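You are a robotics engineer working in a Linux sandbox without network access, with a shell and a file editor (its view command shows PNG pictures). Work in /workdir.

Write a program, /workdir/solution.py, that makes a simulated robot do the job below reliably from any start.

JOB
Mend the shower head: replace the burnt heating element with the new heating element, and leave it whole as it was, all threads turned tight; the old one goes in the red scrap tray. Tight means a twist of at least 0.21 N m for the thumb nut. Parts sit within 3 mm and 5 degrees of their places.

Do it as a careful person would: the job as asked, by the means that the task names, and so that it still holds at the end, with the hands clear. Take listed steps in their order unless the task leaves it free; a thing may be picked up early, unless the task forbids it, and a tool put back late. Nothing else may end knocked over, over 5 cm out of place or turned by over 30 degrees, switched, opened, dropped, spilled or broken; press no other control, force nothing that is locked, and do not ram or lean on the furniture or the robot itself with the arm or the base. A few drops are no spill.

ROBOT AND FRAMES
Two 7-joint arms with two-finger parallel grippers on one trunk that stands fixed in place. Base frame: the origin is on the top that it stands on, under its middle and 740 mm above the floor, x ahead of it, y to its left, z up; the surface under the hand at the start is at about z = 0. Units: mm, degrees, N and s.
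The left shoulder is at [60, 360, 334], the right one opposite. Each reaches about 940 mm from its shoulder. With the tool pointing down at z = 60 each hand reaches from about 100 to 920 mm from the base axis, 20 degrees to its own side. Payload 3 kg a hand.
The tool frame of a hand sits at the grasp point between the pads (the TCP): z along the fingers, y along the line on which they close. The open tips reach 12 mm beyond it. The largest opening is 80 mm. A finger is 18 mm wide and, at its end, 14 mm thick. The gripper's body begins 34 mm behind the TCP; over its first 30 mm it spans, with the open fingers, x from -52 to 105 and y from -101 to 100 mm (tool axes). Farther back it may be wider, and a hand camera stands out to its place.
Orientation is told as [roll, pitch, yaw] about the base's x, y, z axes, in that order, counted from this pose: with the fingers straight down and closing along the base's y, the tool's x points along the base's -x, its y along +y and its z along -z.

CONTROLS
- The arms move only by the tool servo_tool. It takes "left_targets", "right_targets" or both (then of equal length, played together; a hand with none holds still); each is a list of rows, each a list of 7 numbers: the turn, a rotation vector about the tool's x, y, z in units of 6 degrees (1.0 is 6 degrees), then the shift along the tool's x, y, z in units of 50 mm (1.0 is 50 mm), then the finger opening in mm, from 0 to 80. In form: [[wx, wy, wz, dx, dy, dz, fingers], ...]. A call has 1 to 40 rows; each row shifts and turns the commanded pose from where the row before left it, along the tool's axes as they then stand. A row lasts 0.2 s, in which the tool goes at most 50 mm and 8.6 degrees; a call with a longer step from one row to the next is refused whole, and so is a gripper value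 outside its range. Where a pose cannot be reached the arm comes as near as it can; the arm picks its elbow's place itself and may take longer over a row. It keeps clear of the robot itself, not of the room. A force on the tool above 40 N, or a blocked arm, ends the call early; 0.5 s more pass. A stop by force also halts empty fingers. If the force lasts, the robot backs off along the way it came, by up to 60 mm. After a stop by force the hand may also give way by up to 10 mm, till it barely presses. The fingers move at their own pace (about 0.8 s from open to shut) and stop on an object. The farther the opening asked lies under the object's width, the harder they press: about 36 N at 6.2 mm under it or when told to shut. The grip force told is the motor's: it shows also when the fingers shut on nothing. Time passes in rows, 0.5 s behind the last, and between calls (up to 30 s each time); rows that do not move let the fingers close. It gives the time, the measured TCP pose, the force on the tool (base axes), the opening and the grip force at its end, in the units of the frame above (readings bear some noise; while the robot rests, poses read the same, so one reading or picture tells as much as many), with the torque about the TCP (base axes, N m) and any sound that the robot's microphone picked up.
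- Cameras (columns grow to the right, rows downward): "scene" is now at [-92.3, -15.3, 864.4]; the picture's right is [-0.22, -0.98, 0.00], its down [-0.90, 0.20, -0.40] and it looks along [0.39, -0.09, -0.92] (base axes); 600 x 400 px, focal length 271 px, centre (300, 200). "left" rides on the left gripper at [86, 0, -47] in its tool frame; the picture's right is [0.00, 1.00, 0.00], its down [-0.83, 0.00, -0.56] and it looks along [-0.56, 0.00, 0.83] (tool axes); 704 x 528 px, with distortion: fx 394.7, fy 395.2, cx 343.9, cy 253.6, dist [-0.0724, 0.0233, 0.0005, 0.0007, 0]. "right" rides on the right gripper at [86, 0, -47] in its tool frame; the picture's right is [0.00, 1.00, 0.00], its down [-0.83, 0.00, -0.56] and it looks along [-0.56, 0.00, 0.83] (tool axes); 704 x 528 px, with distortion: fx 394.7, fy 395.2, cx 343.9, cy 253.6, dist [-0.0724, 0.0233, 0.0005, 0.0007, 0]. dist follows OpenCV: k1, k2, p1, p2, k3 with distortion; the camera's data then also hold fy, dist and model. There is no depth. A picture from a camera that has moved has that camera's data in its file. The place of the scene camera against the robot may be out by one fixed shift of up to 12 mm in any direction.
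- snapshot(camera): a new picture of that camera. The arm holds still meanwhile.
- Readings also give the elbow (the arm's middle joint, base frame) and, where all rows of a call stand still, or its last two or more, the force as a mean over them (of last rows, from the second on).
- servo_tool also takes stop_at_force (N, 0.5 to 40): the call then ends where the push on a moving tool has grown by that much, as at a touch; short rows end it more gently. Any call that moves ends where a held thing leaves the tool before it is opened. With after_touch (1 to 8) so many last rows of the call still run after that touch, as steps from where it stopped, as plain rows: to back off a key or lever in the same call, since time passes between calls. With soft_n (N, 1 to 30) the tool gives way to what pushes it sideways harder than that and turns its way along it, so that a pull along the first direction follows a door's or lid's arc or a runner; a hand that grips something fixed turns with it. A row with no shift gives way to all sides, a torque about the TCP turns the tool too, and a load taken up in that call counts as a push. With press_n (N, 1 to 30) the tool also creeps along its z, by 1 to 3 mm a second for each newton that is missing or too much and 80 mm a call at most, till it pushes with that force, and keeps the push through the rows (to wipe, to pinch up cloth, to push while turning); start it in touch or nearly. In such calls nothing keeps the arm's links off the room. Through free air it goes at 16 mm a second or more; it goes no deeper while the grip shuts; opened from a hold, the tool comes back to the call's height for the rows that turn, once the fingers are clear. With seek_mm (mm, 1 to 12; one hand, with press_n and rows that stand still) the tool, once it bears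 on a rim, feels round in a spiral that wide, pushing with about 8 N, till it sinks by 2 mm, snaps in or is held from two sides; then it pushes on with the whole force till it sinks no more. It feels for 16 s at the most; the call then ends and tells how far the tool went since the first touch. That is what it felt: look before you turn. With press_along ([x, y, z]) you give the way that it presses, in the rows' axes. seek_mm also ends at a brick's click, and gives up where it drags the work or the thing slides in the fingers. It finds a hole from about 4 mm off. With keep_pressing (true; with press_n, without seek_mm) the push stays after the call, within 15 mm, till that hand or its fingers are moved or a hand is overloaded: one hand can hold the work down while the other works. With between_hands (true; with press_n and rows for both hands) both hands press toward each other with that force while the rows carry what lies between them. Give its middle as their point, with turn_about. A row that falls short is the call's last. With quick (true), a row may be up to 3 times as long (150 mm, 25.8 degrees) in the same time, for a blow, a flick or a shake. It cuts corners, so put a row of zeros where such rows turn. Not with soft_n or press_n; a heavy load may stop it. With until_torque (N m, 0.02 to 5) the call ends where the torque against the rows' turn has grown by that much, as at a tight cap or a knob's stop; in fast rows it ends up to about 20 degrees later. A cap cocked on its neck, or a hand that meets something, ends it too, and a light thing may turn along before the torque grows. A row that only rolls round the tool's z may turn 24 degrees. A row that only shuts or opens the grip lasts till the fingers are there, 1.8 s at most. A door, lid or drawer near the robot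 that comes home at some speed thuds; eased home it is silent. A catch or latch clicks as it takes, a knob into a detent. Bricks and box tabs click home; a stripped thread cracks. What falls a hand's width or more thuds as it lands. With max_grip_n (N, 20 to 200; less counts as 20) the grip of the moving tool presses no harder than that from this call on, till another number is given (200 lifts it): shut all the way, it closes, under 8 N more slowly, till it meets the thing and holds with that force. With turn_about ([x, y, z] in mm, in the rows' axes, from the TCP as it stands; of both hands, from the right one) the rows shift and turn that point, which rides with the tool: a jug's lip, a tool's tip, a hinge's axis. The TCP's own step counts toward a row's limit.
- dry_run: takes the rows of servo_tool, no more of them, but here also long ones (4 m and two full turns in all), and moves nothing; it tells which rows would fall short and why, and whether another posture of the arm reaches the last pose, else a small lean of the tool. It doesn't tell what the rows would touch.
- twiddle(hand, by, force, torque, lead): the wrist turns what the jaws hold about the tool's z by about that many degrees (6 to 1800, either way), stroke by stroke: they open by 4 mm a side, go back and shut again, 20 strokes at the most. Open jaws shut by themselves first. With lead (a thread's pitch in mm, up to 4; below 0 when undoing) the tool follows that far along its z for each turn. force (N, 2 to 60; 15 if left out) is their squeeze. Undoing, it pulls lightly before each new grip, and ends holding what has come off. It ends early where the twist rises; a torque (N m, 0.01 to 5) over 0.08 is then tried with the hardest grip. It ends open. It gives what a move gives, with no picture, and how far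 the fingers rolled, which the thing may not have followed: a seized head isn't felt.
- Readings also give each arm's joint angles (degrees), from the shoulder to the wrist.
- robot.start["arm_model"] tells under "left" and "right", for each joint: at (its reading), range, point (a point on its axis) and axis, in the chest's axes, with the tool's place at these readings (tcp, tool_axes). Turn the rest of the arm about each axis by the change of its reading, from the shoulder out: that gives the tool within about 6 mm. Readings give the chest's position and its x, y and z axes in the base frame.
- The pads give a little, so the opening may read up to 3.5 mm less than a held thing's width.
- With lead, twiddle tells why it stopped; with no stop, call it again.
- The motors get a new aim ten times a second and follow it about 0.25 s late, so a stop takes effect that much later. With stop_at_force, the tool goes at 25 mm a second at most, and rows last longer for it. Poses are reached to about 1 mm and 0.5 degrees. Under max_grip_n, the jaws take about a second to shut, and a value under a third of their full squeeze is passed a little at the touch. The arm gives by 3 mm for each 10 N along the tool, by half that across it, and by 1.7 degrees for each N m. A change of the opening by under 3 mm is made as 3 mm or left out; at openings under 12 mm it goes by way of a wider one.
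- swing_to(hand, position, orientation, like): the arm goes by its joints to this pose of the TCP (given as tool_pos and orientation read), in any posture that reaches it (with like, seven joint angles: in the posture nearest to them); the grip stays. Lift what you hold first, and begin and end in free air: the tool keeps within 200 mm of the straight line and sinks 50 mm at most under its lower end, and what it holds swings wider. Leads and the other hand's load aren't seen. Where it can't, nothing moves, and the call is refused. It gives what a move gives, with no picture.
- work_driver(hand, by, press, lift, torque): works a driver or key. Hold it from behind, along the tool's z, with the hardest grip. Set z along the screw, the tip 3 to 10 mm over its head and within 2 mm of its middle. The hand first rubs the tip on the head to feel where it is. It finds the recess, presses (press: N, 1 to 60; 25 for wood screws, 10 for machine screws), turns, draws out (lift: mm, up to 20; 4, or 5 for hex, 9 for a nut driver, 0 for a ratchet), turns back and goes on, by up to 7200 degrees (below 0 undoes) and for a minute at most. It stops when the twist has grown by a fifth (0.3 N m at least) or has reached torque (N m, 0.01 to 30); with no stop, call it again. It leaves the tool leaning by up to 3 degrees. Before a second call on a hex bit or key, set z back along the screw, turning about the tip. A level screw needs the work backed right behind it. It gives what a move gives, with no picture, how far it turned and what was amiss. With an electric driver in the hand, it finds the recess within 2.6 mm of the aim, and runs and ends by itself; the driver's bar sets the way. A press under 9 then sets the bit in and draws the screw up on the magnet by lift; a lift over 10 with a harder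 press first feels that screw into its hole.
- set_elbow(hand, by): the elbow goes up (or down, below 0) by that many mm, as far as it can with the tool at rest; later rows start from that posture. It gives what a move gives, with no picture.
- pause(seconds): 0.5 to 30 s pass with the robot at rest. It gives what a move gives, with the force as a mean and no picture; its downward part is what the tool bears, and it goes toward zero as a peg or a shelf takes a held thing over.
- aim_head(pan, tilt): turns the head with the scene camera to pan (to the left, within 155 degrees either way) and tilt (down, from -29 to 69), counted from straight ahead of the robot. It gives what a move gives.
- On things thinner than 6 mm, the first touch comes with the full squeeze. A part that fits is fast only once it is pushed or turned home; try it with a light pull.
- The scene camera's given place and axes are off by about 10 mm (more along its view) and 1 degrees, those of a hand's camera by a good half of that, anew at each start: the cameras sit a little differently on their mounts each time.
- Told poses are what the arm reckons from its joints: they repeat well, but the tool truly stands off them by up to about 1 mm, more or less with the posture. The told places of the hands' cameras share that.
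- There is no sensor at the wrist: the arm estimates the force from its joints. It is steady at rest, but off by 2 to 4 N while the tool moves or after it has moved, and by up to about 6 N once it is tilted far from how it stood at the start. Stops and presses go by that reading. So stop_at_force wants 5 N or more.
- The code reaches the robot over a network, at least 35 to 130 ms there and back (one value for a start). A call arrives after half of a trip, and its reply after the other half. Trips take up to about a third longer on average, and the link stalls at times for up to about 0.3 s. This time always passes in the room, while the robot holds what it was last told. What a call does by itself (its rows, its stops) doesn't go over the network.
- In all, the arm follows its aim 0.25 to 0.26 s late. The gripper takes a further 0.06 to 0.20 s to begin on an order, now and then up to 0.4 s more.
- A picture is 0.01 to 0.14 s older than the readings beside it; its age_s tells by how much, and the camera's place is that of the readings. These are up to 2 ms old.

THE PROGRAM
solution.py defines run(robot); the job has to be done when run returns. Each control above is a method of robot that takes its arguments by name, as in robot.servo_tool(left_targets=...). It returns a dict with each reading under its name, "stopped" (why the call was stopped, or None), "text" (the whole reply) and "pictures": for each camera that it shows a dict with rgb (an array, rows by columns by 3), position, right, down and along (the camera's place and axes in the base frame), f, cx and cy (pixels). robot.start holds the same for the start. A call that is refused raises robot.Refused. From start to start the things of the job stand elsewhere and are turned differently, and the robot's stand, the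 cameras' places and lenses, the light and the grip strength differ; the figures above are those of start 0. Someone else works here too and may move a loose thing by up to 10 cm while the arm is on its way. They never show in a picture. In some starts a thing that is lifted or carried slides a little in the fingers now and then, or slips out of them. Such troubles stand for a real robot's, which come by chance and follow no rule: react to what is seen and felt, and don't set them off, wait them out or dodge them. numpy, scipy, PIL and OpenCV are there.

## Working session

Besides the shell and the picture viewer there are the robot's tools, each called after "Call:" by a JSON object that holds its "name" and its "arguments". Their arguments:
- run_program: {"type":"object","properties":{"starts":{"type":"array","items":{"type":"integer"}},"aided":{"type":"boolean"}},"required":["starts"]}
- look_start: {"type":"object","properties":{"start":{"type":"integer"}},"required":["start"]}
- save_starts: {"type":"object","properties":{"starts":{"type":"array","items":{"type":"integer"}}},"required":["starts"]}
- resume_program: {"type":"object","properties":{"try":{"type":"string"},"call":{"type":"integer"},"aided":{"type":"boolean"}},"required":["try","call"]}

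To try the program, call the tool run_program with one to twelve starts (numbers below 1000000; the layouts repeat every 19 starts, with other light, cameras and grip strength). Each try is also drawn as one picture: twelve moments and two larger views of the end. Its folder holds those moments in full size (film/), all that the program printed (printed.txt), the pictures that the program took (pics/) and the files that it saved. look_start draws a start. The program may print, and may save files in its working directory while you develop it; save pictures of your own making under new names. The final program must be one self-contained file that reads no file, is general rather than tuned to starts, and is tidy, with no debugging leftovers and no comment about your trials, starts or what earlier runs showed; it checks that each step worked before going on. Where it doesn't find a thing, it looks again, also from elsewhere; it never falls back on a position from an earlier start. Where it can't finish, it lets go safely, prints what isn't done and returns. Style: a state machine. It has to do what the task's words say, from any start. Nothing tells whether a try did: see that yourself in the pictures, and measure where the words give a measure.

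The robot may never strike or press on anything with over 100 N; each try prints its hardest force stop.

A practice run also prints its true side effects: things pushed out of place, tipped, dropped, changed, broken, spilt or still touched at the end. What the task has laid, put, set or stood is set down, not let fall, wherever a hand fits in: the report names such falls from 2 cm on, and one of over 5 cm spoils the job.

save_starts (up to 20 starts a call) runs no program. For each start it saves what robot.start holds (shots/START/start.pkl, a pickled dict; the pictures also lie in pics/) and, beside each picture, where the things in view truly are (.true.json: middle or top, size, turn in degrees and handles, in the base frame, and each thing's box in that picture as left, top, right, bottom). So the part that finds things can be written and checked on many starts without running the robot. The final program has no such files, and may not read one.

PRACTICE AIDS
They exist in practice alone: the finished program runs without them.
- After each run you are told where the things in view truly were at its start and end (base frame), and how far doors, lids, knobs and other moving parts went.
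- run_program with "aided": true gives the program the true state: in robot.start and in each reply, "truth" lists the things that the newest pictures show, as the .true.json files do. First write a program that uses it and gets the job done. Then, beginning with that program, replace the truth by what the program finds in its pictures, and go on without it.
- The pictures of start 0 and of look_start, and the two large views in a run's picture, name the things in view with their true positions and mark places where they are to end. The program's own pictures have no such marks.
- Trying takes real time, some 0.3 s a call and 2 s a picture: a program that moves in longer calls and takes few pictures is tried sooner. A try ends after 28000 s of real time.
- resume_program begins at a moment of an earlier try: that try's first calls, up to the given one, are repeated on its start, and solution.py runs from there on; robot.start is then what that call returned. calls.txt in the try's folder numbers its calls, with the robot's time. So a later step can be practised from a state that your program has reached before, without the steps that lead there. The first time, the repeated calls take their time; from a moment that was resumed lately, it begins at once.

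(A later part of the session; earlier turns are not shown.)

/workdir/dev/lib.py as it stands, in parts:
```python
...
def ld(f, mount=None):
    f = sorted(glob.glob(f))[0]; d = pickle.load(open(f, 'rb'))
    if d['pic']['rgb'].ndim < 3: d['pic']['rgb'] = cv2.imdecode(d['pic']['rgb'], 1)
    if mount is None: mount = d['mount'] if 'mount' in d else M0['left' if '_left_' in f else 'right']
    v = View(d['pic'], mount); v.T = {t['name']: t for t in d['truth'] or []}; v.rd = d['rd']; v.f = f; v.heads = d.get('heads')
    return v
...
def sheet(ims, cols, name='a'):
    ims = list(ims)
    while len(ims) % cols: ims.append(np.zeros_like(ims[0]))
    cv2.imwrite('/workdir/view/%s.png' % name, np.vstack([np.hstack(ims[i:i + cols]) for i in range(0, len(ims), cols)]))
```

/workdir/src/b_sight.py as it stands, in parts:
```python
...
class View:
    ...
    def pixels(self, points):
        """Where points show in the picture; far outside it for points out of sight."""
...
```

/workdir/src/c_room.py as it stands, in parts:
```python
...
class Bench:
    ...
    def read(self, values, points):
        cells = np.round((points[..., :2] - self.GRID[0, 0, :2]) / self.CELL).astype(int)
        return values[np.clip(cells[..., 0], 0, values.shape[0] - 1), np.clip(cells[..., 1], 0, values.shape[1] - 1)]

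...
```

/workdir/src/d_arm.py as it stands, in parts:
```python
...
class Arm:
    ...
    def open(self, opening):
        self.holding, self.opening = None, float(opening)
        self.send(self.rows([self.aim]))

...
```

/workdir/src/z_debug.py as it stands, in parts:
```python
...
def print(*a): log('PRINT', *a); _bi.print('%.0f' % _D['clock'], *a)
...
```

```bash
cd /workdir; cat src/c_room.py src/d_arm.py src/z_debug.py; cat dev/audit.py dev/lg dev/st.py dev/lib.py dev/resume.py
```

```text
# --------------------------------------------------------------------------- room for the hand

def box_points(*spans):
    """Points on the faces of a box with these spans along x, y and z."""
    ticks = [np.linspace(low, high, math.ceil((high - low) / 15) + 1) for low, high in spans]
    points = np.stack(np.meshgrid(*ticks), -1).reshape(-1, 3)
    return points[np.any((points == np.min(spans, axis=1)) | (points == np.max(spans, axis=1)), axis=1)]


WRIST = np.array([0.0, 0.0, -207.0])   # where the last two joints meet, in the tool's frame
GRIPPER = np.vstack([box_points((-21, 21), (-101, 101), (-126, -34)),   # body
                     box_points((-31, 31), (-50, 50), (-126, -85)),     # its thicker middle
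                     box_points((-52, -30), (-20, 20), (-85, -45)),     # box on its back
                     box_points((70, 105), (-22, 22), (-80, -38)),      # camera
                     *(55 * circle(12) - depth * UP for depth in (130, 160, 190, 220, 250, 275))])
BULGE = np.vstack([90 * circle(16) - 15 * UP, 65 * circle(12) - 40 * UP, 35 * circle(8) - 62 * UP])   # round a joint


def least_height(tilt):
    """The height of the grasp point at which the tips of tilted fingers just clear a surface."""
    return 12 * math.cos(math.radians(tilt)) + 9 * abs(math.sin(math.radians(tilt))) + 0.6


def hand_points(at, axes, opening, shoulder):
    """Points on the hand, the wrist and the low end of the forearm, for arrays of tool places and axes."""
    finger = np.vstack([box_points((-9, 9), (opening / 2, opening / 2 + 14), (-8, 12)),
                        box_points((-9, 9), (opening / 2 + 8, opening / 2 + 26), (-34, -20))])
    rigid = at[:, None] + np.vstack([GRIPPER, finger, finger * [1, -1, 1]]) @ axes.transpose(0, 2, 1)
    wrist, along = at + axes @ WRIST, axes[:, :, 2]
    forearm = (0.8 * shoulder + 0.2 * wrist) * [1, 1, 0] + 640 * UP - wrist
    joint = wrist + 88 * unit(forearm - along * np.sum(forearm * along, axis=1, keepdims=True))
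    housing = joint + 60 * np.sign(shoulder[1]) * unit(np.cross(forearm, along))   # it stands out on the inner side
    bulges = [housing, *(joint + up * unit(forearm) for up in (0, 50, 100))]
    return np.concatenate([rigid, *(middle[:, None] + BULGE for middle in bulges)], axis=1)


def widened(heights, beside, above):
    """A height map with a margin beside and above all that stands on the bench."""
    return cv2.dilate(heights + np.float32(above) * (heights > 0), disc(beside / Bench.CELL))


class Bench:
    """How high the fixed things stand on the bench, on a grid, and where its mat lies bare."""
    CELL = 4.0
    GRID = level_grid(np.array([320.0, 0, 0]), 480, 800, CELL)

    def __init__(self, view, head, loose, shoulders):
        """From a scene picture; `loose` lists (place, radius) of the things that will be tracked apart."""
        bare = view.shows(['mat'], self.GRID) > 0.5
        for at, radius in loose:
            bare |= self.distance(at) < radius + 25
        bare = cv2.morphologyEx(bare.astype(np.uint8), cv2.MORPH_CLOSE, disc(1))
        _, patch, sizes, _ = cv2.connectedComponentsWithStats(cv2.morphologyEx(bare, cv2.MORPH_OPEN, disc(2)))
        bare = (patch > 0) & (sizes[patch, 4] > 1500)
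        # The furniture begins where the mat ends; gaps between its legs and the head's outline do not count.
        ahead = self.GRID[..., 0]
        front = np.maximum(np.max(ahead * bare, axis=0), head[0] + 110).astype(np.float32)[None]
        front = cv2.morphologyEx(front, cv2.MORPH_OPEN, np.ones((1, 41), np.uint8))
        depth = ahead - cv2.morphologyEx(front, cv2.MORPH_CLOSE, np.ones((1, 15), np.uint8)) + 8
        # The shelves rise at once; the pale leaflet leans back.
        pale = np.sum(view.shows(['pale'], self.GRID) * (np.abs(depth - 40) < 20), axis=0, keepdims=True) > 4
        leaflet = cv2.erode(cv2.morphologyEx(pale.astype(np.uint8), cv2.MORPH_CLOSE, disc(2)), disc(15))
        rise = np.minimum(np.where(leaflet, 1.45 * depth, 120 + 1.1 * depth), 275)
        pipe = ~bare & (self.distance(head) < PIPE_REACH) & (ahead > head[0] + BOWL_RADIUS)
        self.furniture = np.where(depth > 0, rise, PIPE_TOP * pipe).astype(np.float32)
        # The arms keep clear of the robot's mast and of each other's feet by themselves; it is only tight there.
        self.robot = np.float32(900) * (self.distance(np.zeros(3)) < 90)
        for shoulder in shoulders:
            self.robot[self.distance(shoulder) < 125] = 400
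        free = bare & (self.furniture + self.robot == 0)
        self.elbow_room = self.CELL * cv2.distanceTransform(free.astype(np.uint8), cv2.DIST_L2, 5)
        self.open = (cv2.dilate(free.astype(np.uint8), disc(8)) > 0) & (self.furniture + self.robot == 0)

    def distance(self, point):
        return np.hypot(self.GRID[..., 0] - point[0], self.GRID[..., 1] - point[1])

    def read(self, values, points):
        cells = np.round((points[..., :2] - self.GRID[0, 0, :2]) / self.CELL).astype(int)
        return values[np.clip(cells[..., 0], 0, values.shape[0] - 1), np.clip(cells[..., 1], 0, values.shape[1] - 1)]

    def is_open(self, point):
        """Whether a loose part can be there."""
        return self.read(self.open, point)

    def skyline(self, posts, tray, level, margin):
        """The least height for the hand, with three growing margins, among what stands higher than `level`:
        the furniture, the tray and posts given as (place, radius, top)."""
        heights = self.furniture
        for at, radius, top in posts:
            heights = np.maximum(heights, np.float32(top) * (self.distance(at) < radius + 1))
        if tray is not None:
            over = np.all(np.abs(tray.inverse()(self.GRID)[..., :2]) < np.array(TRAY_SIZE) / 2, axis=2)
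            heights = np.maximum(heights, np.float32(TRAY_RIM) * over)
        heights = heights * (heights > level + 1)
        return widened(heights, margin, 0.7 * margin), widened(heights, 14, 7), widened(heights, 26, 12)

    def crowding(self, skyline, points):
        """For each set of hand points: 0 with room to spare, more in a narrow place, infinite where it touches."""
        touches, *tight = (np.any(points[..., 2] < self.read(heights, points) + 0.5, axis=-1)
                           for heights in (*skyline, self.robot))
        return np.where(touches, np.inf, np.sum(tight, axis=0))

    def headroom(self, skyline, points):
        """How far these points must be raised to pass over everything."""
        return np.max(self.read(skyline[-1], points) - points[..., 2])


# --------------------------------------------------------------------------- the arms

FINGERS_DOWN = np.diag([-1.0, 1.0, -1.0])
TRAVEL = 225.0   # an empty hand crosses the bench at this height
REST_POSTURE = [0, -40, 0, 126, 0, 94, 0]   # joint angles with the elbow straight back
STROKE = 270.0   # degrees that the wrist rolls in one stroke on the nut


class Dropped(Exception):
    """The part has left the fingers."""


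class Blocked(Exception):
    """A move could not be made."""


class OutOfReach(Blocked):
    """The arm came only near the pose."""


def tool_axes(angles):
    """The tool's axes for [roll, pitch, yaw], or for an array of them."""
    return Rotation.from_euler('xyz', angles, degrees=True).as_matrix() @ FINGERS_DOWN


def wrapped(angle):
    return (angle + 180) % 360 - 180


def at_height(pose, height):
    return Pose(np.append(pose.at[:2], height), pose.axes)


class Arm:
    """One arm with its gripper and its camera."""

    def __init__(self, robot, side):
        self.robot, self.side = robot, side
        model = robot.start['arm_model'][side]
        self.shoulder = np.array(robot.start['chest position']) + model['point'][1]
        self.reply = robot.start
        self.aim = self.pose          # the commanded pose, from which rows count
        self.opening = 80.0
        self.holding = None           # the width of what is in the fingers
        self.snapped = False          # a snap has been heard since the fingers last shut
        self.mount = np.zeros(6)      # its camera's mounting error
        self.head = None              # the head's axis as this arm sees it
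        self.resting = False

    def reads(self, name):
        return np.array(self.reply[f'{self.side}_{name}'], float)

    @property
    def pose(self):
        return Pose(self.reads('tool_pos'), tool_axes(self.reads('orientation')))

    @property
    def gap(self):
        return float(self.reads('finger_gap'))

    def look(self):
        return View(self.robot.snapshot(camera=self.side)['pictures'][self.side], self.mount)

    def bearing(self, at):
        """The yaw of the line from the shoulder to a point."""
        return np.degrees(np.arctan2(at[..., 1] - self.shoulder[1], at[..., 0] - self.shoulder[0]))

    def stance(self, at, tilt=0.0, swivel=0.0):
        """The tool at a point, tilted with the fingers back toward the shoulder, and swivelled from there."""
        return Pose(np.array(at, float), tool_axes([0, tilt, self.bearing(at) + swivel]))

    def polar(self, pose):
        """A pose as distance and bearing from the shoulder, height, roll, tilt and swivel."""
        roll, tilt, yaw = Rotation.from_matrix(pose.axes @ FINGERS_DOWN).as_euler('xyz', degrees=True)
        bearing = self.bearing(pose.at)
        return np.array([math.dist(pose.at[:2], self.shoulder[:2]), bearing, pose.at[2], roll, tilt,
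                         wrapped(yaw - bearing)])

    def between(self, start, end, shares):
        """Poses on the way between two; the way bends round the shoulder, which keeps it in reach."""
        first = self.polar(start)
        way = first + np.outer(shares, self.polar(end) - first)
        distance, bearing, height, roll, tilt, swivel = way.T
        places = np.column_stack([self.shoulder[0] + distance * np.cos(np.radians(bearing)),
                                  self.shoulder[1] + distance * np.sin(np.radians(bearing)), height])
        return [Pose(*pose) for pose in zip(places, tool_axes(np.column_stack([roll, tilt, bearing + swivel])))]

    def rows(self, poses, start=None):
        steps = [before.inverse() @ after for before, after in zip([start or self.aim, *poses], poses)]
        return [[*map(float, rotation_vector(step.axes) / 6), *map(float, step.at / 50), self.opening]
                for step in steps]

    def route(self, stops, pace):
        """Poses through the stops, at most `pace` mm and 8 degrees apart, easing in and out of each."""
        poses = []
        for start, end in zip([self.aim, *stops], stops):
            fine = np.array(self.rows(self.between(start, end, np.linspace(0.1, 1, 10)), start))
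            count = 10 * max(np.linalg.norm(fine[:, :3], axis=1).max() * 6 / 8,
                             np.linalg.norm(fine[:, 3:6], axis=1).max() * 50 / pace)
            weights = np.array([0.3, 0.7, *[1.0] * max(0, math.ceil(count - 2)), 0.7, 0.3] if count > 0.3 else [1.0])
            poses += self.between(start, end, np.cumsum(weights) / weights.sum())
        return poses

    def can_reach(self, *stops):
        poses = []
        for start, end in zip([self.aim, *stops], stops):
            _, bearing, _, _, _, swivel = np.abs(self.polar(end) - self.polar(start))
            count = 2 + int(max(bearing / 12, swivel / 40))
            poses += self.between(start, end, np.arange(1, count + 1) / count)
        try:
            return 'every row is in reach' in self.robot.dry_run(**{f'{self.side}_targets': self.rows(poses)})['text']
        except self.robot.Refused:
            return False

    def send(self, rows, **options):
        """Play rows; True if they all ran. A stop that was not asked for is raised."""
        self.resting = False
        for first in range(0, len(rows), 40):
            batch = rows[first:first + 40]
            self.reply = self.robot.servo_tool(**{f'{self.side}_targets': batch}, **options)
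            for row in np.array(batch, float):
                self.aim = self.aim @ Pose(50 * row[3:6], turn(6 * row[:3]))
            self.snapped |= any('heard' in line and 'snap' in line for line in self.reply['text'].splitlines())
            short = 'out of reach' in self.reply['text']
            if self.reply['stopped'] or short or 'press_n' in options:
                self.aim = self.pose
            if self.holding and self.gap < 0.75 * self.holding:
                self.holding = None
                raise Dropped()
            if self.reply['stopped'] and not options:
                raise Blocked(self.reply['stopped'])
            if 'leant on' in self.reply['text'] and 'stop_at_force' in options:
                raise Blocked('the arm touches something')
            if short:
                raise OutOfReach('a pose is out of reach')
            if self.reply['stopped']:
                return False
        return True

    def slide(self, *stops, pace):
        """Move without feeling for a touch."""
        self.send(self.rows(self.route(stops, pace)))

    def go(self, *stops, pace=45.0):
        """Move to a pose in free air."""
        self.slide(*stops, pace=pace)
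        # Rows count from the aim, so keep it true: a small drift is mostly friction, a large one is the aim's error.
        drift = self.aim.inverse() @ self.pose
        share = 1 - 0.7 / max(1.0, np.linalg.norm(drift.at))
        self.aim = self.aim @ Pose(share * drift.at, turn(0.3 * rotation_vector(drift.axes)))

    def go_any(self, *ways):
        """Go through the first of these lists of stops that is in reach, if any is."""
        stops = next((stops for stops in ways if self.can_reach(*stops)), None)
        if stops:
            with suppress(OutOfReach):   # near enough will do
                self.go(*stops)
        return stops is not None

    def feel(self, goal, force=6.0, step=2.0):
        """Move in short steps till something is touched; returns how far short of the goal that was."""
        start, way = self.aim, goal.at - self.aim.at
        count = math.ceil(np.linalg.norm(way) / step + 1e-6)
        self.send(self.rows(self.between(start, goal, np.arange(1, count + 1) / count)), stop_at_force=force)
        if "on the row's line" in self.reply['text']:   # a touch leaves the aim on its way, as far as the tool got
            self.aim, = self.between(start, goal, [(self.pose.at - start.at) @ way / (way @ way)])
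        return math.dist(self.aim.at, goal.at)

    def seek(self, width):
        """Press down and feel round for the hole."""
        self.send([[0, 0, 0, 0, 0, 0, self.opening]] * 3, press_n=8, seek_mm=width,
                  press_along=[float(x) for x in -UP @ self.aim.axes])

    def roll(self, angle, sink=0.0, step=24.0, **options):
        """Roll about the tool's z while sinking along it; True if nothing ended the roll early."""
        count = math.ceil(abs(angle) / step)
        return self.send([[0, 0, angle / count / 6, 0, 0, sink / count / 50, self.opening]] * count, **options)

    def grip(self, width, force=200):
        """Shut the fingers on something of that width."""
        self.opening, self.snapped = 0.0, False
        self.send(self.rows([self.aim]), max_grip_n=force)
        if not -8 < self.gap - width < 2.5:
            raise Blocked(f'the fingers shut to {self.gap:.0f} mm')
        self.holding = self.gap

    def open(self, opening):
        self.holding, self.opening = None, float(opening)
        self.send(self.rows([self.aim]))

    def rest(self):
        """Up in front of its own shoulder, clear of the bench and of the other arm."""
        if self.resting:
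            return
        aside = self.stance(self.shoulder * LEVEL + [320, 0, 540])
        if self.aim.at[2] < TRAVEL - 10:
            above, swivel = at_height(self.aim, TRAVEL), self.polar(self.aim)[5]
            self.go_any([above], *([self.stance(above.at, tilt, swivel)] for tilt in (0, -25, 45)),
                        [at_height(self.aim, 150)])
        self.opening = 80.0
        self.go_any([aside], [at_height(self.aim, 400), aside], [at_height(self.aim, 300)])
        self.reply = self.robot.swing_to(hand=self.side, position=aside.at.tolist(), orientation=[0, 0, 0],
                                         like=REST_POSTURE)
        self.aim, self.resting = aside, True


# ------------------------------------------------------------------ DEBUG (not part of the final file)
import pickle as _pk, builtins as _bi, traceback as _tb, io as _io, zlib as _zl, base64 as _b64, time as _tm
np.set_printoptions(suppress=True, linewidth=200, precision=1)
_LOG = open('log.txt', 'w')
_D = dict(clock=0.0, n=0, calls=0, truth={}, job=None, rd={}, saved={}, resume=None)
_PARTS = {p.name: p for p in (CAP, NUT, SPRAY, FILTER, RING, CHAMBER, CORE, BURNT, ELEMENT)}
def log(*a): _bi.print('%6.1f #%d' % (_D['clock'], _D['calls']), *a, file=_LOG, flush=True)
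def print(*a): log('PRINT', *a); _bi.print('%.0f' % _D['clock'], *a)
class _Spy:
    def __init__(s, robot): s._r = robot; s.start = robot.start; s.Refused = robot.Refused
    def __getattr__(s, name):
        def call(**k):
            _D['calls'] += 1
            try: rep = getattr(s._r, name)(**k)
            except s.Refused as e: log('REFUSED', name, str(e)[:200]); raise
            _D['clock'] = rep.get('clock', _D['clock'])
            extra = ' / '.join(l for l in rep['text'].split('\n') if not l.startswith(('left_', 'right_', 'clock', 'chest', 'head pan')) and 'joints allow' not in l and 'stops so far' not in l and 'as much as was asked' not in l)[:160]
            if name == 'servo_tool':
                h = 'left' if 'left_targets' in k else 'right'; _D['rd'] = {a: b for a, b in rep.items() if a not in ('pictures', 'text', 'truth')}
                opts = {a: b for a, b in k.items() if 'targets' not in a and a != 'press_along'}
                log('   ', h[0], len(k[h + '_targets']), opts or '', 'p', rep[h + '_tool_pos'], 'o', rep[h + '_orientation'], 'F', rep[h + '_wrist_force'], 'Tz', rep[h + '_ft_torque'][2], 'gap', rep[h + '_finger_gap'], extra)
            elif name == 'swing_to':
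                h = k['hand']; log('    swing', h[0], rep[h + '_tool_pos'], rep[h + '_joint angles'], extra)
            elif name == 'dry_run':
                if 'every row is in reach' not in rep['text']: log('    dry', list(k)[0][0], extra)
            elif name == 'snapshot':
                _D['n'] += 1; cam = k['camera']; job = _D['job']
                t = rep.get('truth') or []
                if isinstance(t, dict): t = t.get('things', t)
                _D['truth'] = {x['name']: x for x in t}
                mount = job.scene_mount if cam == 'scene' else job.arms[cam == 'right'].mount
                pic = dict(rep['pictures'][cam]); pic['rgb'] = cv2.imencode('.png', np.asarray(pic['rgb']))[1]
                name_ = 'my%03d_%s_%s_%s' % (_D['n'], cam, _D.get('state'), job.move.part.name.replace(' ', '-') if job.move else '')
                _pk.dump(dict(pic=pic, truth=t, rd=_D['rd'], mount=np.array(mount), heads=[a.head for a in job.arms]), open(name_ + '.pkl', 'wb'))
                log('    snap', name_)
            return rep
        return call
def _true(part):
    t = _D['truth'].get({ELEMENT: 'heating element', CORE: 'heating chamber'}.get(part, part.name))
    return t and 'TRUE %s foot %s tilt %s' % (t['centre'], t['foot_top_z'][0], t['tilt'])
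class _P(_pk.Pickler):
    def persistent_id(s, o):
        if isinstance(o, Part): return ('part', o.name)
        if isinstance(o, _Spy): return ('robot',)
        if isinstance(o, Enum): return ('enum', type(o).__name__, o.name)
        if isinstance(o, type) and globals().get(o.__name__) is o and o.__module__ == __name__: return ('cls', o.__name__)
        if isinstance(o, Bench): return ('bench',)
        if isinstance(o, dict) and 'text' in o: return ('reply', {a: b for a, b in o.items() if a not in ('pictures', 'truth', 'text')})
def _save(job, name):
    b = _io.BytesIO(); _P(b, 4).dump(job)
    with open('states.pk', 'ab') as f:
        if job.world and _D.get('bench') is not job.world.bench:
            _D['bench'] = job.world.bench; _pk.dump(('bench', 0, _zl.compress(_pk.dumps(job.world.bench.__dict__))), f)
        _pk.dump((name, _D['calls'], b.getvalue()), f)
def _load(robot, blob):
    name, calls, data, bench = _pk.loads(_b64.b64decode(blob))
    class U(_pk.Unpickler):
        def persistent_load(s, i):
            if i[0] == 'part': return _PARTS[i[1]]
            if i[0] == 'robot': return robot
            if i[0] == 'enum': return globals()[i[1]][i[2]]
            if i[0] == 'cls': return globals()[i[1]]
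            if i[0] == 'reply': return dict(i[1], text='')
            b = Bench.__new__(Bench); b.__dict__.update(_pk.loads(_zl.decompress(bench))); return b
    _D['calls'] = calls
    return U(_io.BytesIO(data)).load(), State[name.upper()]
def _state(name):
    f = getattr(Job, name)
    def g(self):
        if _D['resume']:
            s, _D['resume'] = _D['resume'], None
            return s
        _D['state'] = name; _D['job'] = self; log(name.upper(), self.move.part.name if self.move else '')
        _save(self, name); t0 = _tm.process_time()
        nxt = f(self)
        if name == 'choose' and nxt is State.APPROACH:
            m = self.move; log('  move', m.part.name, m.goal.name, m.arm.side, m.grasp.at, m.arm.polar(m.grasp)[4:], '->', m.release.at, m.arm.polar(m.release)[4:], 'cost %d cpu %.1f' % (m.cost, _tm.process_time() - t0))
        if name == 'calibrate': log('  cal', self.rough_head, [(a.mount.round(2).tolist(), a.head) for a in self.arms])
        return nxt
    setattr(Job, name, g)
for _s in State:
    if _s is not State.END: _state(_s.name.lower())
def _spy(name, fmt):
    f = globals()[name]
    def g(*a, **k):
        out = f(*a, **k); log('  ', name, fmt(a, out)); return out
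    globals()[name] = g
_spy('find_nozzles', lambda a, o: o and '%s lean %.2f n %d' % (o[0].at, o[0].lean, len(o[1])))
_best = best_of
def best_of(sightings, *a):
    S = list(sightings); part = S and max(S, key=lambda s: s.score).part; shown = []
    for s in sorted(S, key=lambda s: -s.score):
        if len(shown) < 2 and all(math.dist(s.pose.at, o.pose.at) > 3 for o in shown): shown.append(s)
    log('   best', part and part.name[-12:], ' | '.join('%s lean %.0f %.2f' % (s.pose(s.part.middle), s.pose.lean, s.score) for s in shown), part and _true(part))
    return _best(S, *a)
_BLOB = None
def run(robot):
    try:
        if _BLOB:
            job, _D['resume'] = _load(_Spy(robot), _BLOB); job.run()
        else: Job(_Spy(robot)).run()
    except Exception: print(_tb.format_exc()[-900:])
import sys,re,glob,os
for run in sys.argv[1:]:
  for d in sorted(glob.glob('/workdir/runs/%s_start*'%run),key=lambda d:int(d.split('start')[1])):
    L=open(d+'/log.txt').read().split('\n'); out=[]; goal=None; state=None; tz=[]; ev=[]; last=''
    for i,l in enumerate(L):
        if '  move ' in l: goal='ROD' in l; name=l.split('  move ')[1].split(' ROD')[0]
        m=re.match(r'\s*[\d.]+ #\d+ ([A-Z_]{3,}) ',l)
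        if m and m[1]!='PRINT':
            if state=='SCREW' and m[1]=='LET_GO': out.append('Tz%.2f'%(tz[-1]))
            state=m[1]
        if ' Tz ' in l: tz.append(float(l.split(' Tz ')[1].split()[0])); last=l
        if state=='LET_GO' and goal and ' best ' in l:
            t=re.search(r'TRUE \[(.*?)\] foot (\S+) tilt (\S+)',l); out.append('%s/%s'%(t[2].replace('.0',''),t[3]) if t else '?')
        if 'heard: snap' in l and state in('PRESS','FIT'): out.append('snap')
        if 'leant on' in l: ev.append('LEAN '+l[:8])
        if 'PRINT' in l and 'mended' not in l:
            nxt=next((x for x in L[i:] if ' best ' in x and 'TRUE' in x),'')
            ev.append('\n      %s [%s] at %s -> %s'%(l.split('PRINT')[1][:50]+l[:7],state,re.search(r'p (\[.*?\])',last)[1],nxt.split('TRUE')[-1]))
    print(os.path.basename(d),*out,*ev)
#!/bin/sh
# lg run start from to : log lines between two clock times
awk -v a=$3 -v b=$4 '$1+0>=a && $1+0<=b' /workdir/runs/$1_start$2/log.txt | grep -v "snap my" | sed -e 's/heating chamber with its seal ring/core/; s/new heating element/element/; s/stop_at_force/saf/; s/the commanded pose is now the measured one//; s/  */ /g; s/, /,/g' | cut -c1-${5:-210}
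exec(open('/workdir/dev/lib.py').read())
import io,zlib,sys,time
def states(run,start):
    f=open('/workdir/runs/%s_start%s/states.pk'%(run,start),'rb'); S=[]; bench=None
    try:
        while True:
            n,c,d=pickle.load(f)
            if n=='bench': bench=d
            else: S.append((n,c,d,bench))
    except EOFError: return S
PARTS={p.name:p for p in (CAP,NUT,SPRAY,FILTER,RING,CHAMBER,CORE,BURNT,ELEMENT)}
def load(run,start,name='choose',k=-1):
    n,c,data,bench=[s for s in states(run,start) if s[0]==name or s[1]==name][k]
    class U(pickle.Unpickler):
        def persistent_load(s,i):
            if i[0]=='part': return PARTS[i[1]]
            if i[0]=='robot': return None
            if i[0]=='enum': return globals()[i[1]][i[2]]
            if i[0]=='cls': return globals()[i[1]]
            if i[0]=='reply': return dict(i[1],text='')
            b=Bench.__new__(Bench); b.__dict__.update(pickle.loads(zlib.decompress(bench))); return b
    return U(io.BytesIO(data)).load()
def why(job,part):
    w=job.world; pose=w.loose[part]; print(part.name,pose(part.middle),'lean %.0f'%pose.lean,'heading %.0f'%math.degrees(math.atan2(pose.axes[1,2],pose.axes[0,2])))
    for w.margin in MARGINS:
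        sk=w.skyline(part)
        for arm in w.arms:
            G=w.grips(part,pose,Place.BENCH)+[Grip(part,t,t,e) for e in (False,True) for t in TILTS]
            print(' ',w.margin,arm.side,[len(w.grasps(arm,g,sk,pose)) for g in G])
import glob, pickle, os, numpy as np, cv2
np.set_printoptions(suppress=True, linewidth=160, precision=2)
for f in sorted(glob.glob('/workdir/src/[a-y]_*.py')): exec(compile(open(f).read(), f, 'exec'))
def ld(f, mount=None):
    f = sorted(glob.glob(f))[0]; d = pickle.load(open(f, 'rb'))
    if d['pic']['rgb'].ndim < 3: d['pic']['rgb'] = cv2.imdecode(d['pic']['rgb'], 1)
    if mount is None: mount = d['mount'] if 'mount' in d else M0['left' if '_left_' in f else 'right']
    v = View(d['pic'], mount); v.T = {t['name']: t for t in d['truth'] or []}; v.rd = d['rd']; v.f = f; v.heads = d.get('heads')
    return v
M0 = {'left': np.array([-0.06,0.27,0.39,-4.19,1.91,-0.98]), 'right': np.array([-0.31,0.19,-0.06,-5.26,2.2,-5.82])}
def draw(v, items, size=380, pad=1.5, text=''):
    part, pose = items[0]
    c = v.pixels(pose(part.height / 2 * UP)); r = max(12, pad * max(part.radius, part.height/2) * v.focal[0] / np.linalg.norm(pose(part.height / 2 * UP) - v.camera.at))
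    s = size / (2 * r); A = np.array([[s, 0, size / 2 - s * c[0]], [0, s, size / 2 - s * c[1]]])
    im = cv2.warpAffine(np.ascontiguousarray(v.rgb[:, :, ::-1]), A, (size, size), flags=cv2.INTER_CUBIC)
    for k, (part, pose) in enumerate(items):
        for p in drawn_edges(v, part, pose)[1]:
            cv2.circle(im, tuple(int(a) for a in (A @ [p[0], p[1], 1]) * 4), 5, [(255, 0, 255), (0, 255, 255)][k % 2], -1, cv2.LINE_AA, 2)
    if v.rgb.shape[1] == 704: im = cv2.rotate(im, cv2.ROTATE_180)
    cv2.putText(im, text, (3, 14), 0, 0.45, (255, 255, 0))
    return im
def sheet(ims, cols, name='a'):
    ims = list(ims)
    while len(ims) % cols: ims.append(np.zeros_like(ims[0]))
    cv2.imwrite('/workdir/view/%s.png' % name, np.vstack([np.hstack(ims[i:i + cols]) for i in range(0, len(ims), cols)]))
#!/usr/bin/env python
# resume.py RUN START [clock-or-state-index]: without index lists states; with call number builds solution.py resuming there
import sys, pickle, base64, os
f = open('/workdir/runs/%s_start%s/states.pk' % tuple(sys.argv[1:3]), 'rb'); S = []; bench = None
try:
    while True:
        n, c, d = pickle.load(f)
        if n == 'bench': bench = d
        else: S.append((n, c, d, bench))
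except EOFError: pass
if len(sys.argv) < 4: print(' '.join('%s:%d' % s[:2] for s in S)); sys.exit()
s = [s for s in S if s[1] == int(sys.argv[3])][0]
open('/tmp/blob.py', 'w').write('_BLOB = %r\n' % base64.b64encode(pickle.dumps(s)) + (open(sys.argv[4]).read() if len(sys.argv) > 4 else ''))
print('resume at', s[:2]); os.system('/workdir/build.sh /tmp/blob.py')
```

```bash
cd /workdir; ls runs/061_start54 | head -80; cat > /tmp/v.py <<'E'
exec(open('/workdir/dev/lib.py').read())
ims=[]
for run,ks in (('061_start54',(26,27,30)),('061_start51',(23,29,31))):
  for k in ks:
    v=ld('/workdir/runs/%s/my%03d_*'%(run,k))
    name='heating chamber' if '54' in run else 'heating element'
    t=v.T.get(name)
    print(v.f, t)
    c=np.array(t['centre']) if t else np.append(v.heads[0][:2],90)
    p=v.pixels(c); r=55*v.focal[0]/np.linalg.norm(c-v.camera.at) if '54' in run else 35*v.focal[0]/np.linalg.norm(c-v.camera.at)
    s=330/(2*r); A=np.array([[s,0,165-s*p[0]],[0,s,165-s*p[1]]])
    ims.append(cv2.rotate(cv2.warpAffine(np.ascontiguousarray(v.rgb[:,:,::-1]),A,(330,330),flags=cv2.INTER_CUBIC),cv2.ROTATE_180))
sheet(ims,3)
E
python /tmp/v.py
```

```text
calls.txt
film
film.png
log.txt
my001_scene_survey_.pkl
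my002_left_calibrate_.pkl
my003_left_calibrate_.pkl
my004_left_calibrate_.pkl
my005_left_calibrate_.pkl
my006_right_calibrate_.pkl
my007_right_calibrate_.pkl
my008_right_calibrate_.pkl
my009_right_calibrate_.pkl
my010_scene_map_.pkl
my011_right_let_go_end-cap.pkl
my012_scene_look_round_.pkl
my013_left_let_go_thumb-nut.pkl
my014_scene_look_round_.pkl
my015_left_let_go_spray-head.pkl
my016_scene_look_round_.pkl
my017_right_let_go_filter-screen.pkl
my018_scene_look_round_.pkl
my019_left_let_go_heating-chamber-with-its-seal-ring.pkl
my020_scene_look_round_.pkl
my021_left_let_go_burnt-heating-element.pkl
my022_scene_look_round_.pkl
my023_right_approach_new-heating-element.pkl
my024_right_let_go_new-heating-element.pkl
my025_scene_look_round_.pkl
my026_left_approach_heating-chamber-with-its-seal-ring.pkl
my027_left_let_go_heating-chamber-with-its-seal-ring.pkl
my028_scene_look_round_.pkl
my029_right_approach_filter-screen.pkl
my030_right_let_go_filter-screen.pkl
my031_scene_look_round_.pkl
my032_left_approach_spray-head.pkl
my033_left_let_go_spray-head.pkl
my034_scene_look_round_.pkl
my035_left_approach_thumb-nut.pkl
my036_left_let_go_thumb-nut.pkl
my037_scene_look_round_.pkl
my038_right_approach_end-cap.pkl
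my039_right_let_go_end-cap.pkl
my040_scene_look_round_.pkl
pics
printed.txt
solution.py
states.pk
/workdir/runs/061_start54/my026_left_approach_heating-chamber-with-its-seal-ring.pkl {'name': 'heating chamber', 'centre': [331.0, -140.0, 24.0], 'size': [47.0, 47.0, 47.0], 'yaw': -140.0, 'tilt': 0, 'foot_top_z': [0.0, 47.0]}
/workdir/runs/061_start54/my027_left_let_go_heating-chamber-with-its-seal-ring.pkl {'name': 'heating chamber', 'centre': [220.0, -11.0, 86.0], 'size': [47.0, 47.0, 47.0], 'yaw': -91.0, 'tilt': 0, 'foot_top_z': [62.0, 109.0]}
/workdir/runs/061_start54/my030_right_let_go_filter-screen.pkl {'name': 'heating chamber', 'centre': [220.0, -11.0, 86.0], 'size': [47.0, 47.0, 47.0], 'yaw': -91.0, 'tilt': 0, 'foot_top_z': [62.0, 109.0]}
/workdir/runs/061_start51/my023_right_approach_new-heating-element.pkl {'name': 'heating element', 'centre': [384.0, 290.0, 21.0], 'size': [35.0, 35.0, 42.0], 'yaw': -13.0, 'tilt': 0, 'foot_top_z': [0.0, 42.0]}
/workdir/runs/061_start51/my029_left_let_go_new-heating-element.pkl {'name': 'heating element', 'centre': [312.0, 506.0, 21.0], 'size': [35.0, 35.0, 42.0], 'yaw': -23.0, 'tilt': 180, 'foot_top_z': [0.0, 42.0]}
/workdir/runs/061_start51/my031_left_approach_new-heating-element.pkl {'name': 'heating element', 'centre': [312.0, 506.0, 21.0], 'size': [35.0, 35.0, 42.0], 'yaw': -23.0, 'tilt': 180, 'foot_top_z': [0.0, 42.0]}
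```

View /workdir/view/a.png

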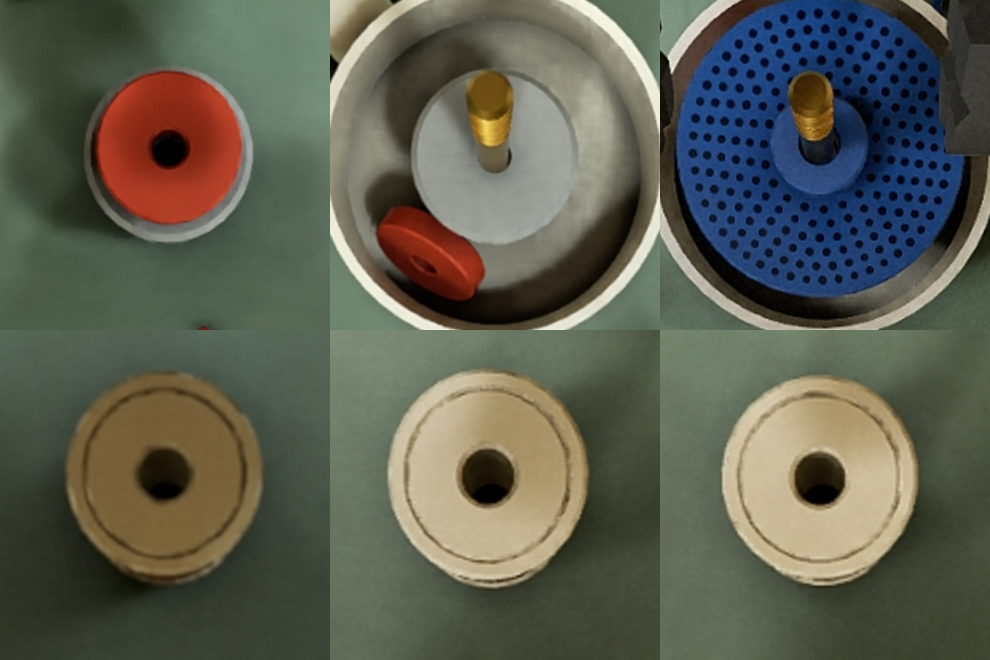

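```bash
cd /workdir; cat > /tmp/v.py <<'E'
exec(open('/workdir/dev/lib.py').read())
ims=[]
fs=sorted(glob.glob('/workdir/runs/061_start*/my*approach_new-heating-element.pkl'))
for f in fs[:15]:
    v=ld(f); t=v.T.get('heating element')
    if not t: continue
    c=np.array(t['centre'])+[0,0,21*(t['tilt'] in (0,180))]
    p=v.pixels(c); r=22*v.focal[0]/np.linalg.norm(c-v.camera.at)
    s=200/(2*r); A=np.array([[s,0,100-s*p[0]],[0,s,100-s*p[1]]])
    im=cv2.rotate(cv2.warpAffine(np.ascontiguousarray(v.rgb[:,:,::-1]),A,(200,200),flags=cv2.INTER_CUBIC),cv2.ROTATE_180)
    cv2.putText(im,'%s %s'%(f.split('start')[1][:8],t['tilt']),(3,14),0,0.45,(255,255,0)); ims.append(im)
sheet(ims,5)
E
python /tmp/v.py; dev/lg 061 54 395 470 | head -60
```

```text
 396.1 #207 l 24 p [378.9,359.6,540.8] o [0.0,-0.2,0.1] F [0.5,-0.7,-0.6] Tz 0.17 gap 79.8 
 397.1 #208 swing l [380.1,359.7,539.7] [0.1,-40.5,0.0,125.1,-0.1,95.4,0.2] 
 397.1 #209 CHOOSE 
 397.1 #210 move element ROD right [293.9 144.4 36. ] [47. 10.] -> [219.3 -9.9 98. ] [ 47. -25.] cost 240 cpu 0.1
 397.1 #210 APPROACH element
 403.4 #211 r 25 p [292.2,143.9,111.0] o [0.0,47.1,75.1] F [0.6,-0.1,-0.6] Tz -0.02 gap 51.5 
 403.4 #212 best ting element [295.1 147.8 21. ] lean 0 1.05 | [224.2 184.3 17.5] lean 90 0.47 TRUE [296.0,148.0,21.0] foot 0.0 tilt 0
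 403.4 #212 GRASP element
 407.9 #213 r 17 {'saf': 10} p [295.3,147.4,45.7] o [0.0,47.1,75.1] F [1.1,1.2,-0.4] Tz 0.06 gap 51.5 
 409.7 #214 r 6 {'saf': 10} p [295.6,148.1,36.1] o [0.0,47.1,75.0] F [-0.4,0.5,-1.6] Tz 0.07 gap 51.5 
 411.4 #215 r 1 {'max_grip_n': 200} p [295.4,148.2,36.0] o [0.1,47.1,75.1] F [-0.4,0.6,-1.4] Tz 0.06 gap 34.3 
 411.4 #215 CARRY element
 413.2 #216 r 6 p [295.0,147.9,48.0] o [0.1,47.1,75.1] F [0.2,1.0,-2.9] Tz -0.04 gap 34.3 
 416.0 #217 r 11 p [295.9,148.5,226.0] o [0.0,47.1,75.1] F [-0.2,1.7,-1.8] Tz -0.02 gap 34.3 
 418.1 #218 r 8 p [219.6,-9.5,226.9] o [-0.2,47.2,40.1] F [0.8,1.3,-2.2] Tz -0.07 gap 34.3 
 418.1 #218 FIT element
 419.5 #219 r 4 p [219.5,-9.9,221.7] o [-0.2,47.3,40.2] F [0.7,1.0,-1.9] Tz 0.14 gap 34.3 
 423.9 #220 r 40 {'saf': 6.0} p [219.5,-9.3,186.6] o [-0.2,47.2,40.2] F [1.3,1.8,-0.7] Tz 0.02 gap 34.3 
 432.9 #221 r 3 {'press_n': 8,'seek_mm': 4} p [219.7,-9.8,111.1] o [0.3,47.6,40.6] F [0.9,1.0,-1.0] Tz 0.05 gap 34.3 the right tool went since the first touch: [0.3,-0.4,-75.4]
 434.3 #222 r 4 p [219.7,-10.0,113.2] o [-0.2,47.2,40.7] F [1.0,1.3,-1.9] Tz -0.04 gap 34.3 
 436.9 #223 r 12 {'saf': 6.0} p [220.2,-9.7,98.0] o [-0.2,47.2,40.7] F [0.7,1.4,-0.7] Tz 0.01 gap 34.3 
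 436.9 #223 LET_GO element
 438.4 #224 r 1 p [220.1,-9.7,97.9] o [-0.2,47.2,40.7] F [0.6,1.5,-0.8] Tz 0.02 gap 52.3 
 440.2 #225 r 6 p [219.4,-10.3,173.0] o [-0.2,46.9,40.7] F [1.1,0.9,-1.6] Tz -0.05 gap 52.3 
 440.2 #226 best ting element [219.3 -9.6 82.7] lean 0 0.76 | [219.1 -11.3 142.1] lean 0 0.40 TRUE [220.0,-10.0,83.0] foot 62.0 tilt 0
 440.2 #226 LOOK_ROUND element
 442.2 #228 r 4 p [219.3,-10.3,224.9] o [-0.2,46.9,40.7] F [0.8,0.9,-1.5] Tz -0.18 gap 52.3 
 445.9 #230 r 15 p [380.1,-360.4,539.6] o [-0.1,-0.1,0.3] F [-1.1,2.4,-0.5] Tz 0.06 gap 80.1 
 446.7 #231 swing r [380.1,-360.4,539.5] [0.2,-40.5,-0.1,125.1,-0.2,95.4,-0.2] 
 446.7 #232 CHOOSE 
 446.7 #233 move core ROD left [ 330.1 -139.3 37. ] [ 47. -30.] -> [219.3 -9.9 99. ] [47. 25.] cost 243 cpu 0.1
 446.7 #233 APPROACH core
 452.6 #234 l 24 p [331.5,-139.6,111.2] o [0.0,47.2,-91.5] F [-2.1,1.3,0.4] Tz 0.01 gap 63.7 
 452.6 #235 best ts seal ring [ 329.9 -139.3 28. ] lean 0 1.14 | [ 328.3 -138.3 28. ] lean 180 0.73 TRUE [331.0,-140.0,24.0] foot 0.0 tilt 0
 452.6 #235 GRASP core
 457.2 #236 l 17 {'saf': 10} p [330.0,-140.0,46.5] o [-0.1,47.1,-91.5] F [-1.9,1.7,0.1] Tz 0.01 gap 63.7 
 459.0 #237 l 6 {'saf': 10} p [329.8,-139.8,37.0] o [-0.1,47.1,-91.5] F [-1.9,0.9,0.1] Tz -0.05 gap 63.7 
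 460.7 #238 l 1 {'max_grip_n': 200} p [329.9,-139.8,37.0] o [0.0,47.1,-91.5] F [-2.0,0.6,0.0] Tz -0.04 gap 46.3 
 460.7 #238 CARRY core
 462.5 #239 l 6 p [330.3,-139.8,48.9] o [0.0,47.1,-91.5] F [-1.5,1.7,-0.6] Tz 0.07 gap 45.8 
 465.3 #240 l 11 p [329.7,-139.4,227.0] o [-0.1,47.1,-91.5] F [-1.1,0.5,-0.7] Tz -0.03 gap 45.8 
 467.6 #241 l 9 p [220.6,-10.9,226.5] o [0.3,47.0,-41.4] F [-0.1,-0.6,-1.0] Tz 0.07 gap 45.8 
 467.6 #241 FIT core
 469.0 #242 l 4 p [219.6,-10.6,222.7] o [0.2,47.1,-41.4] F [-0.4,-0.2,-0.6] Tz 0.08 gap 45.8 
```

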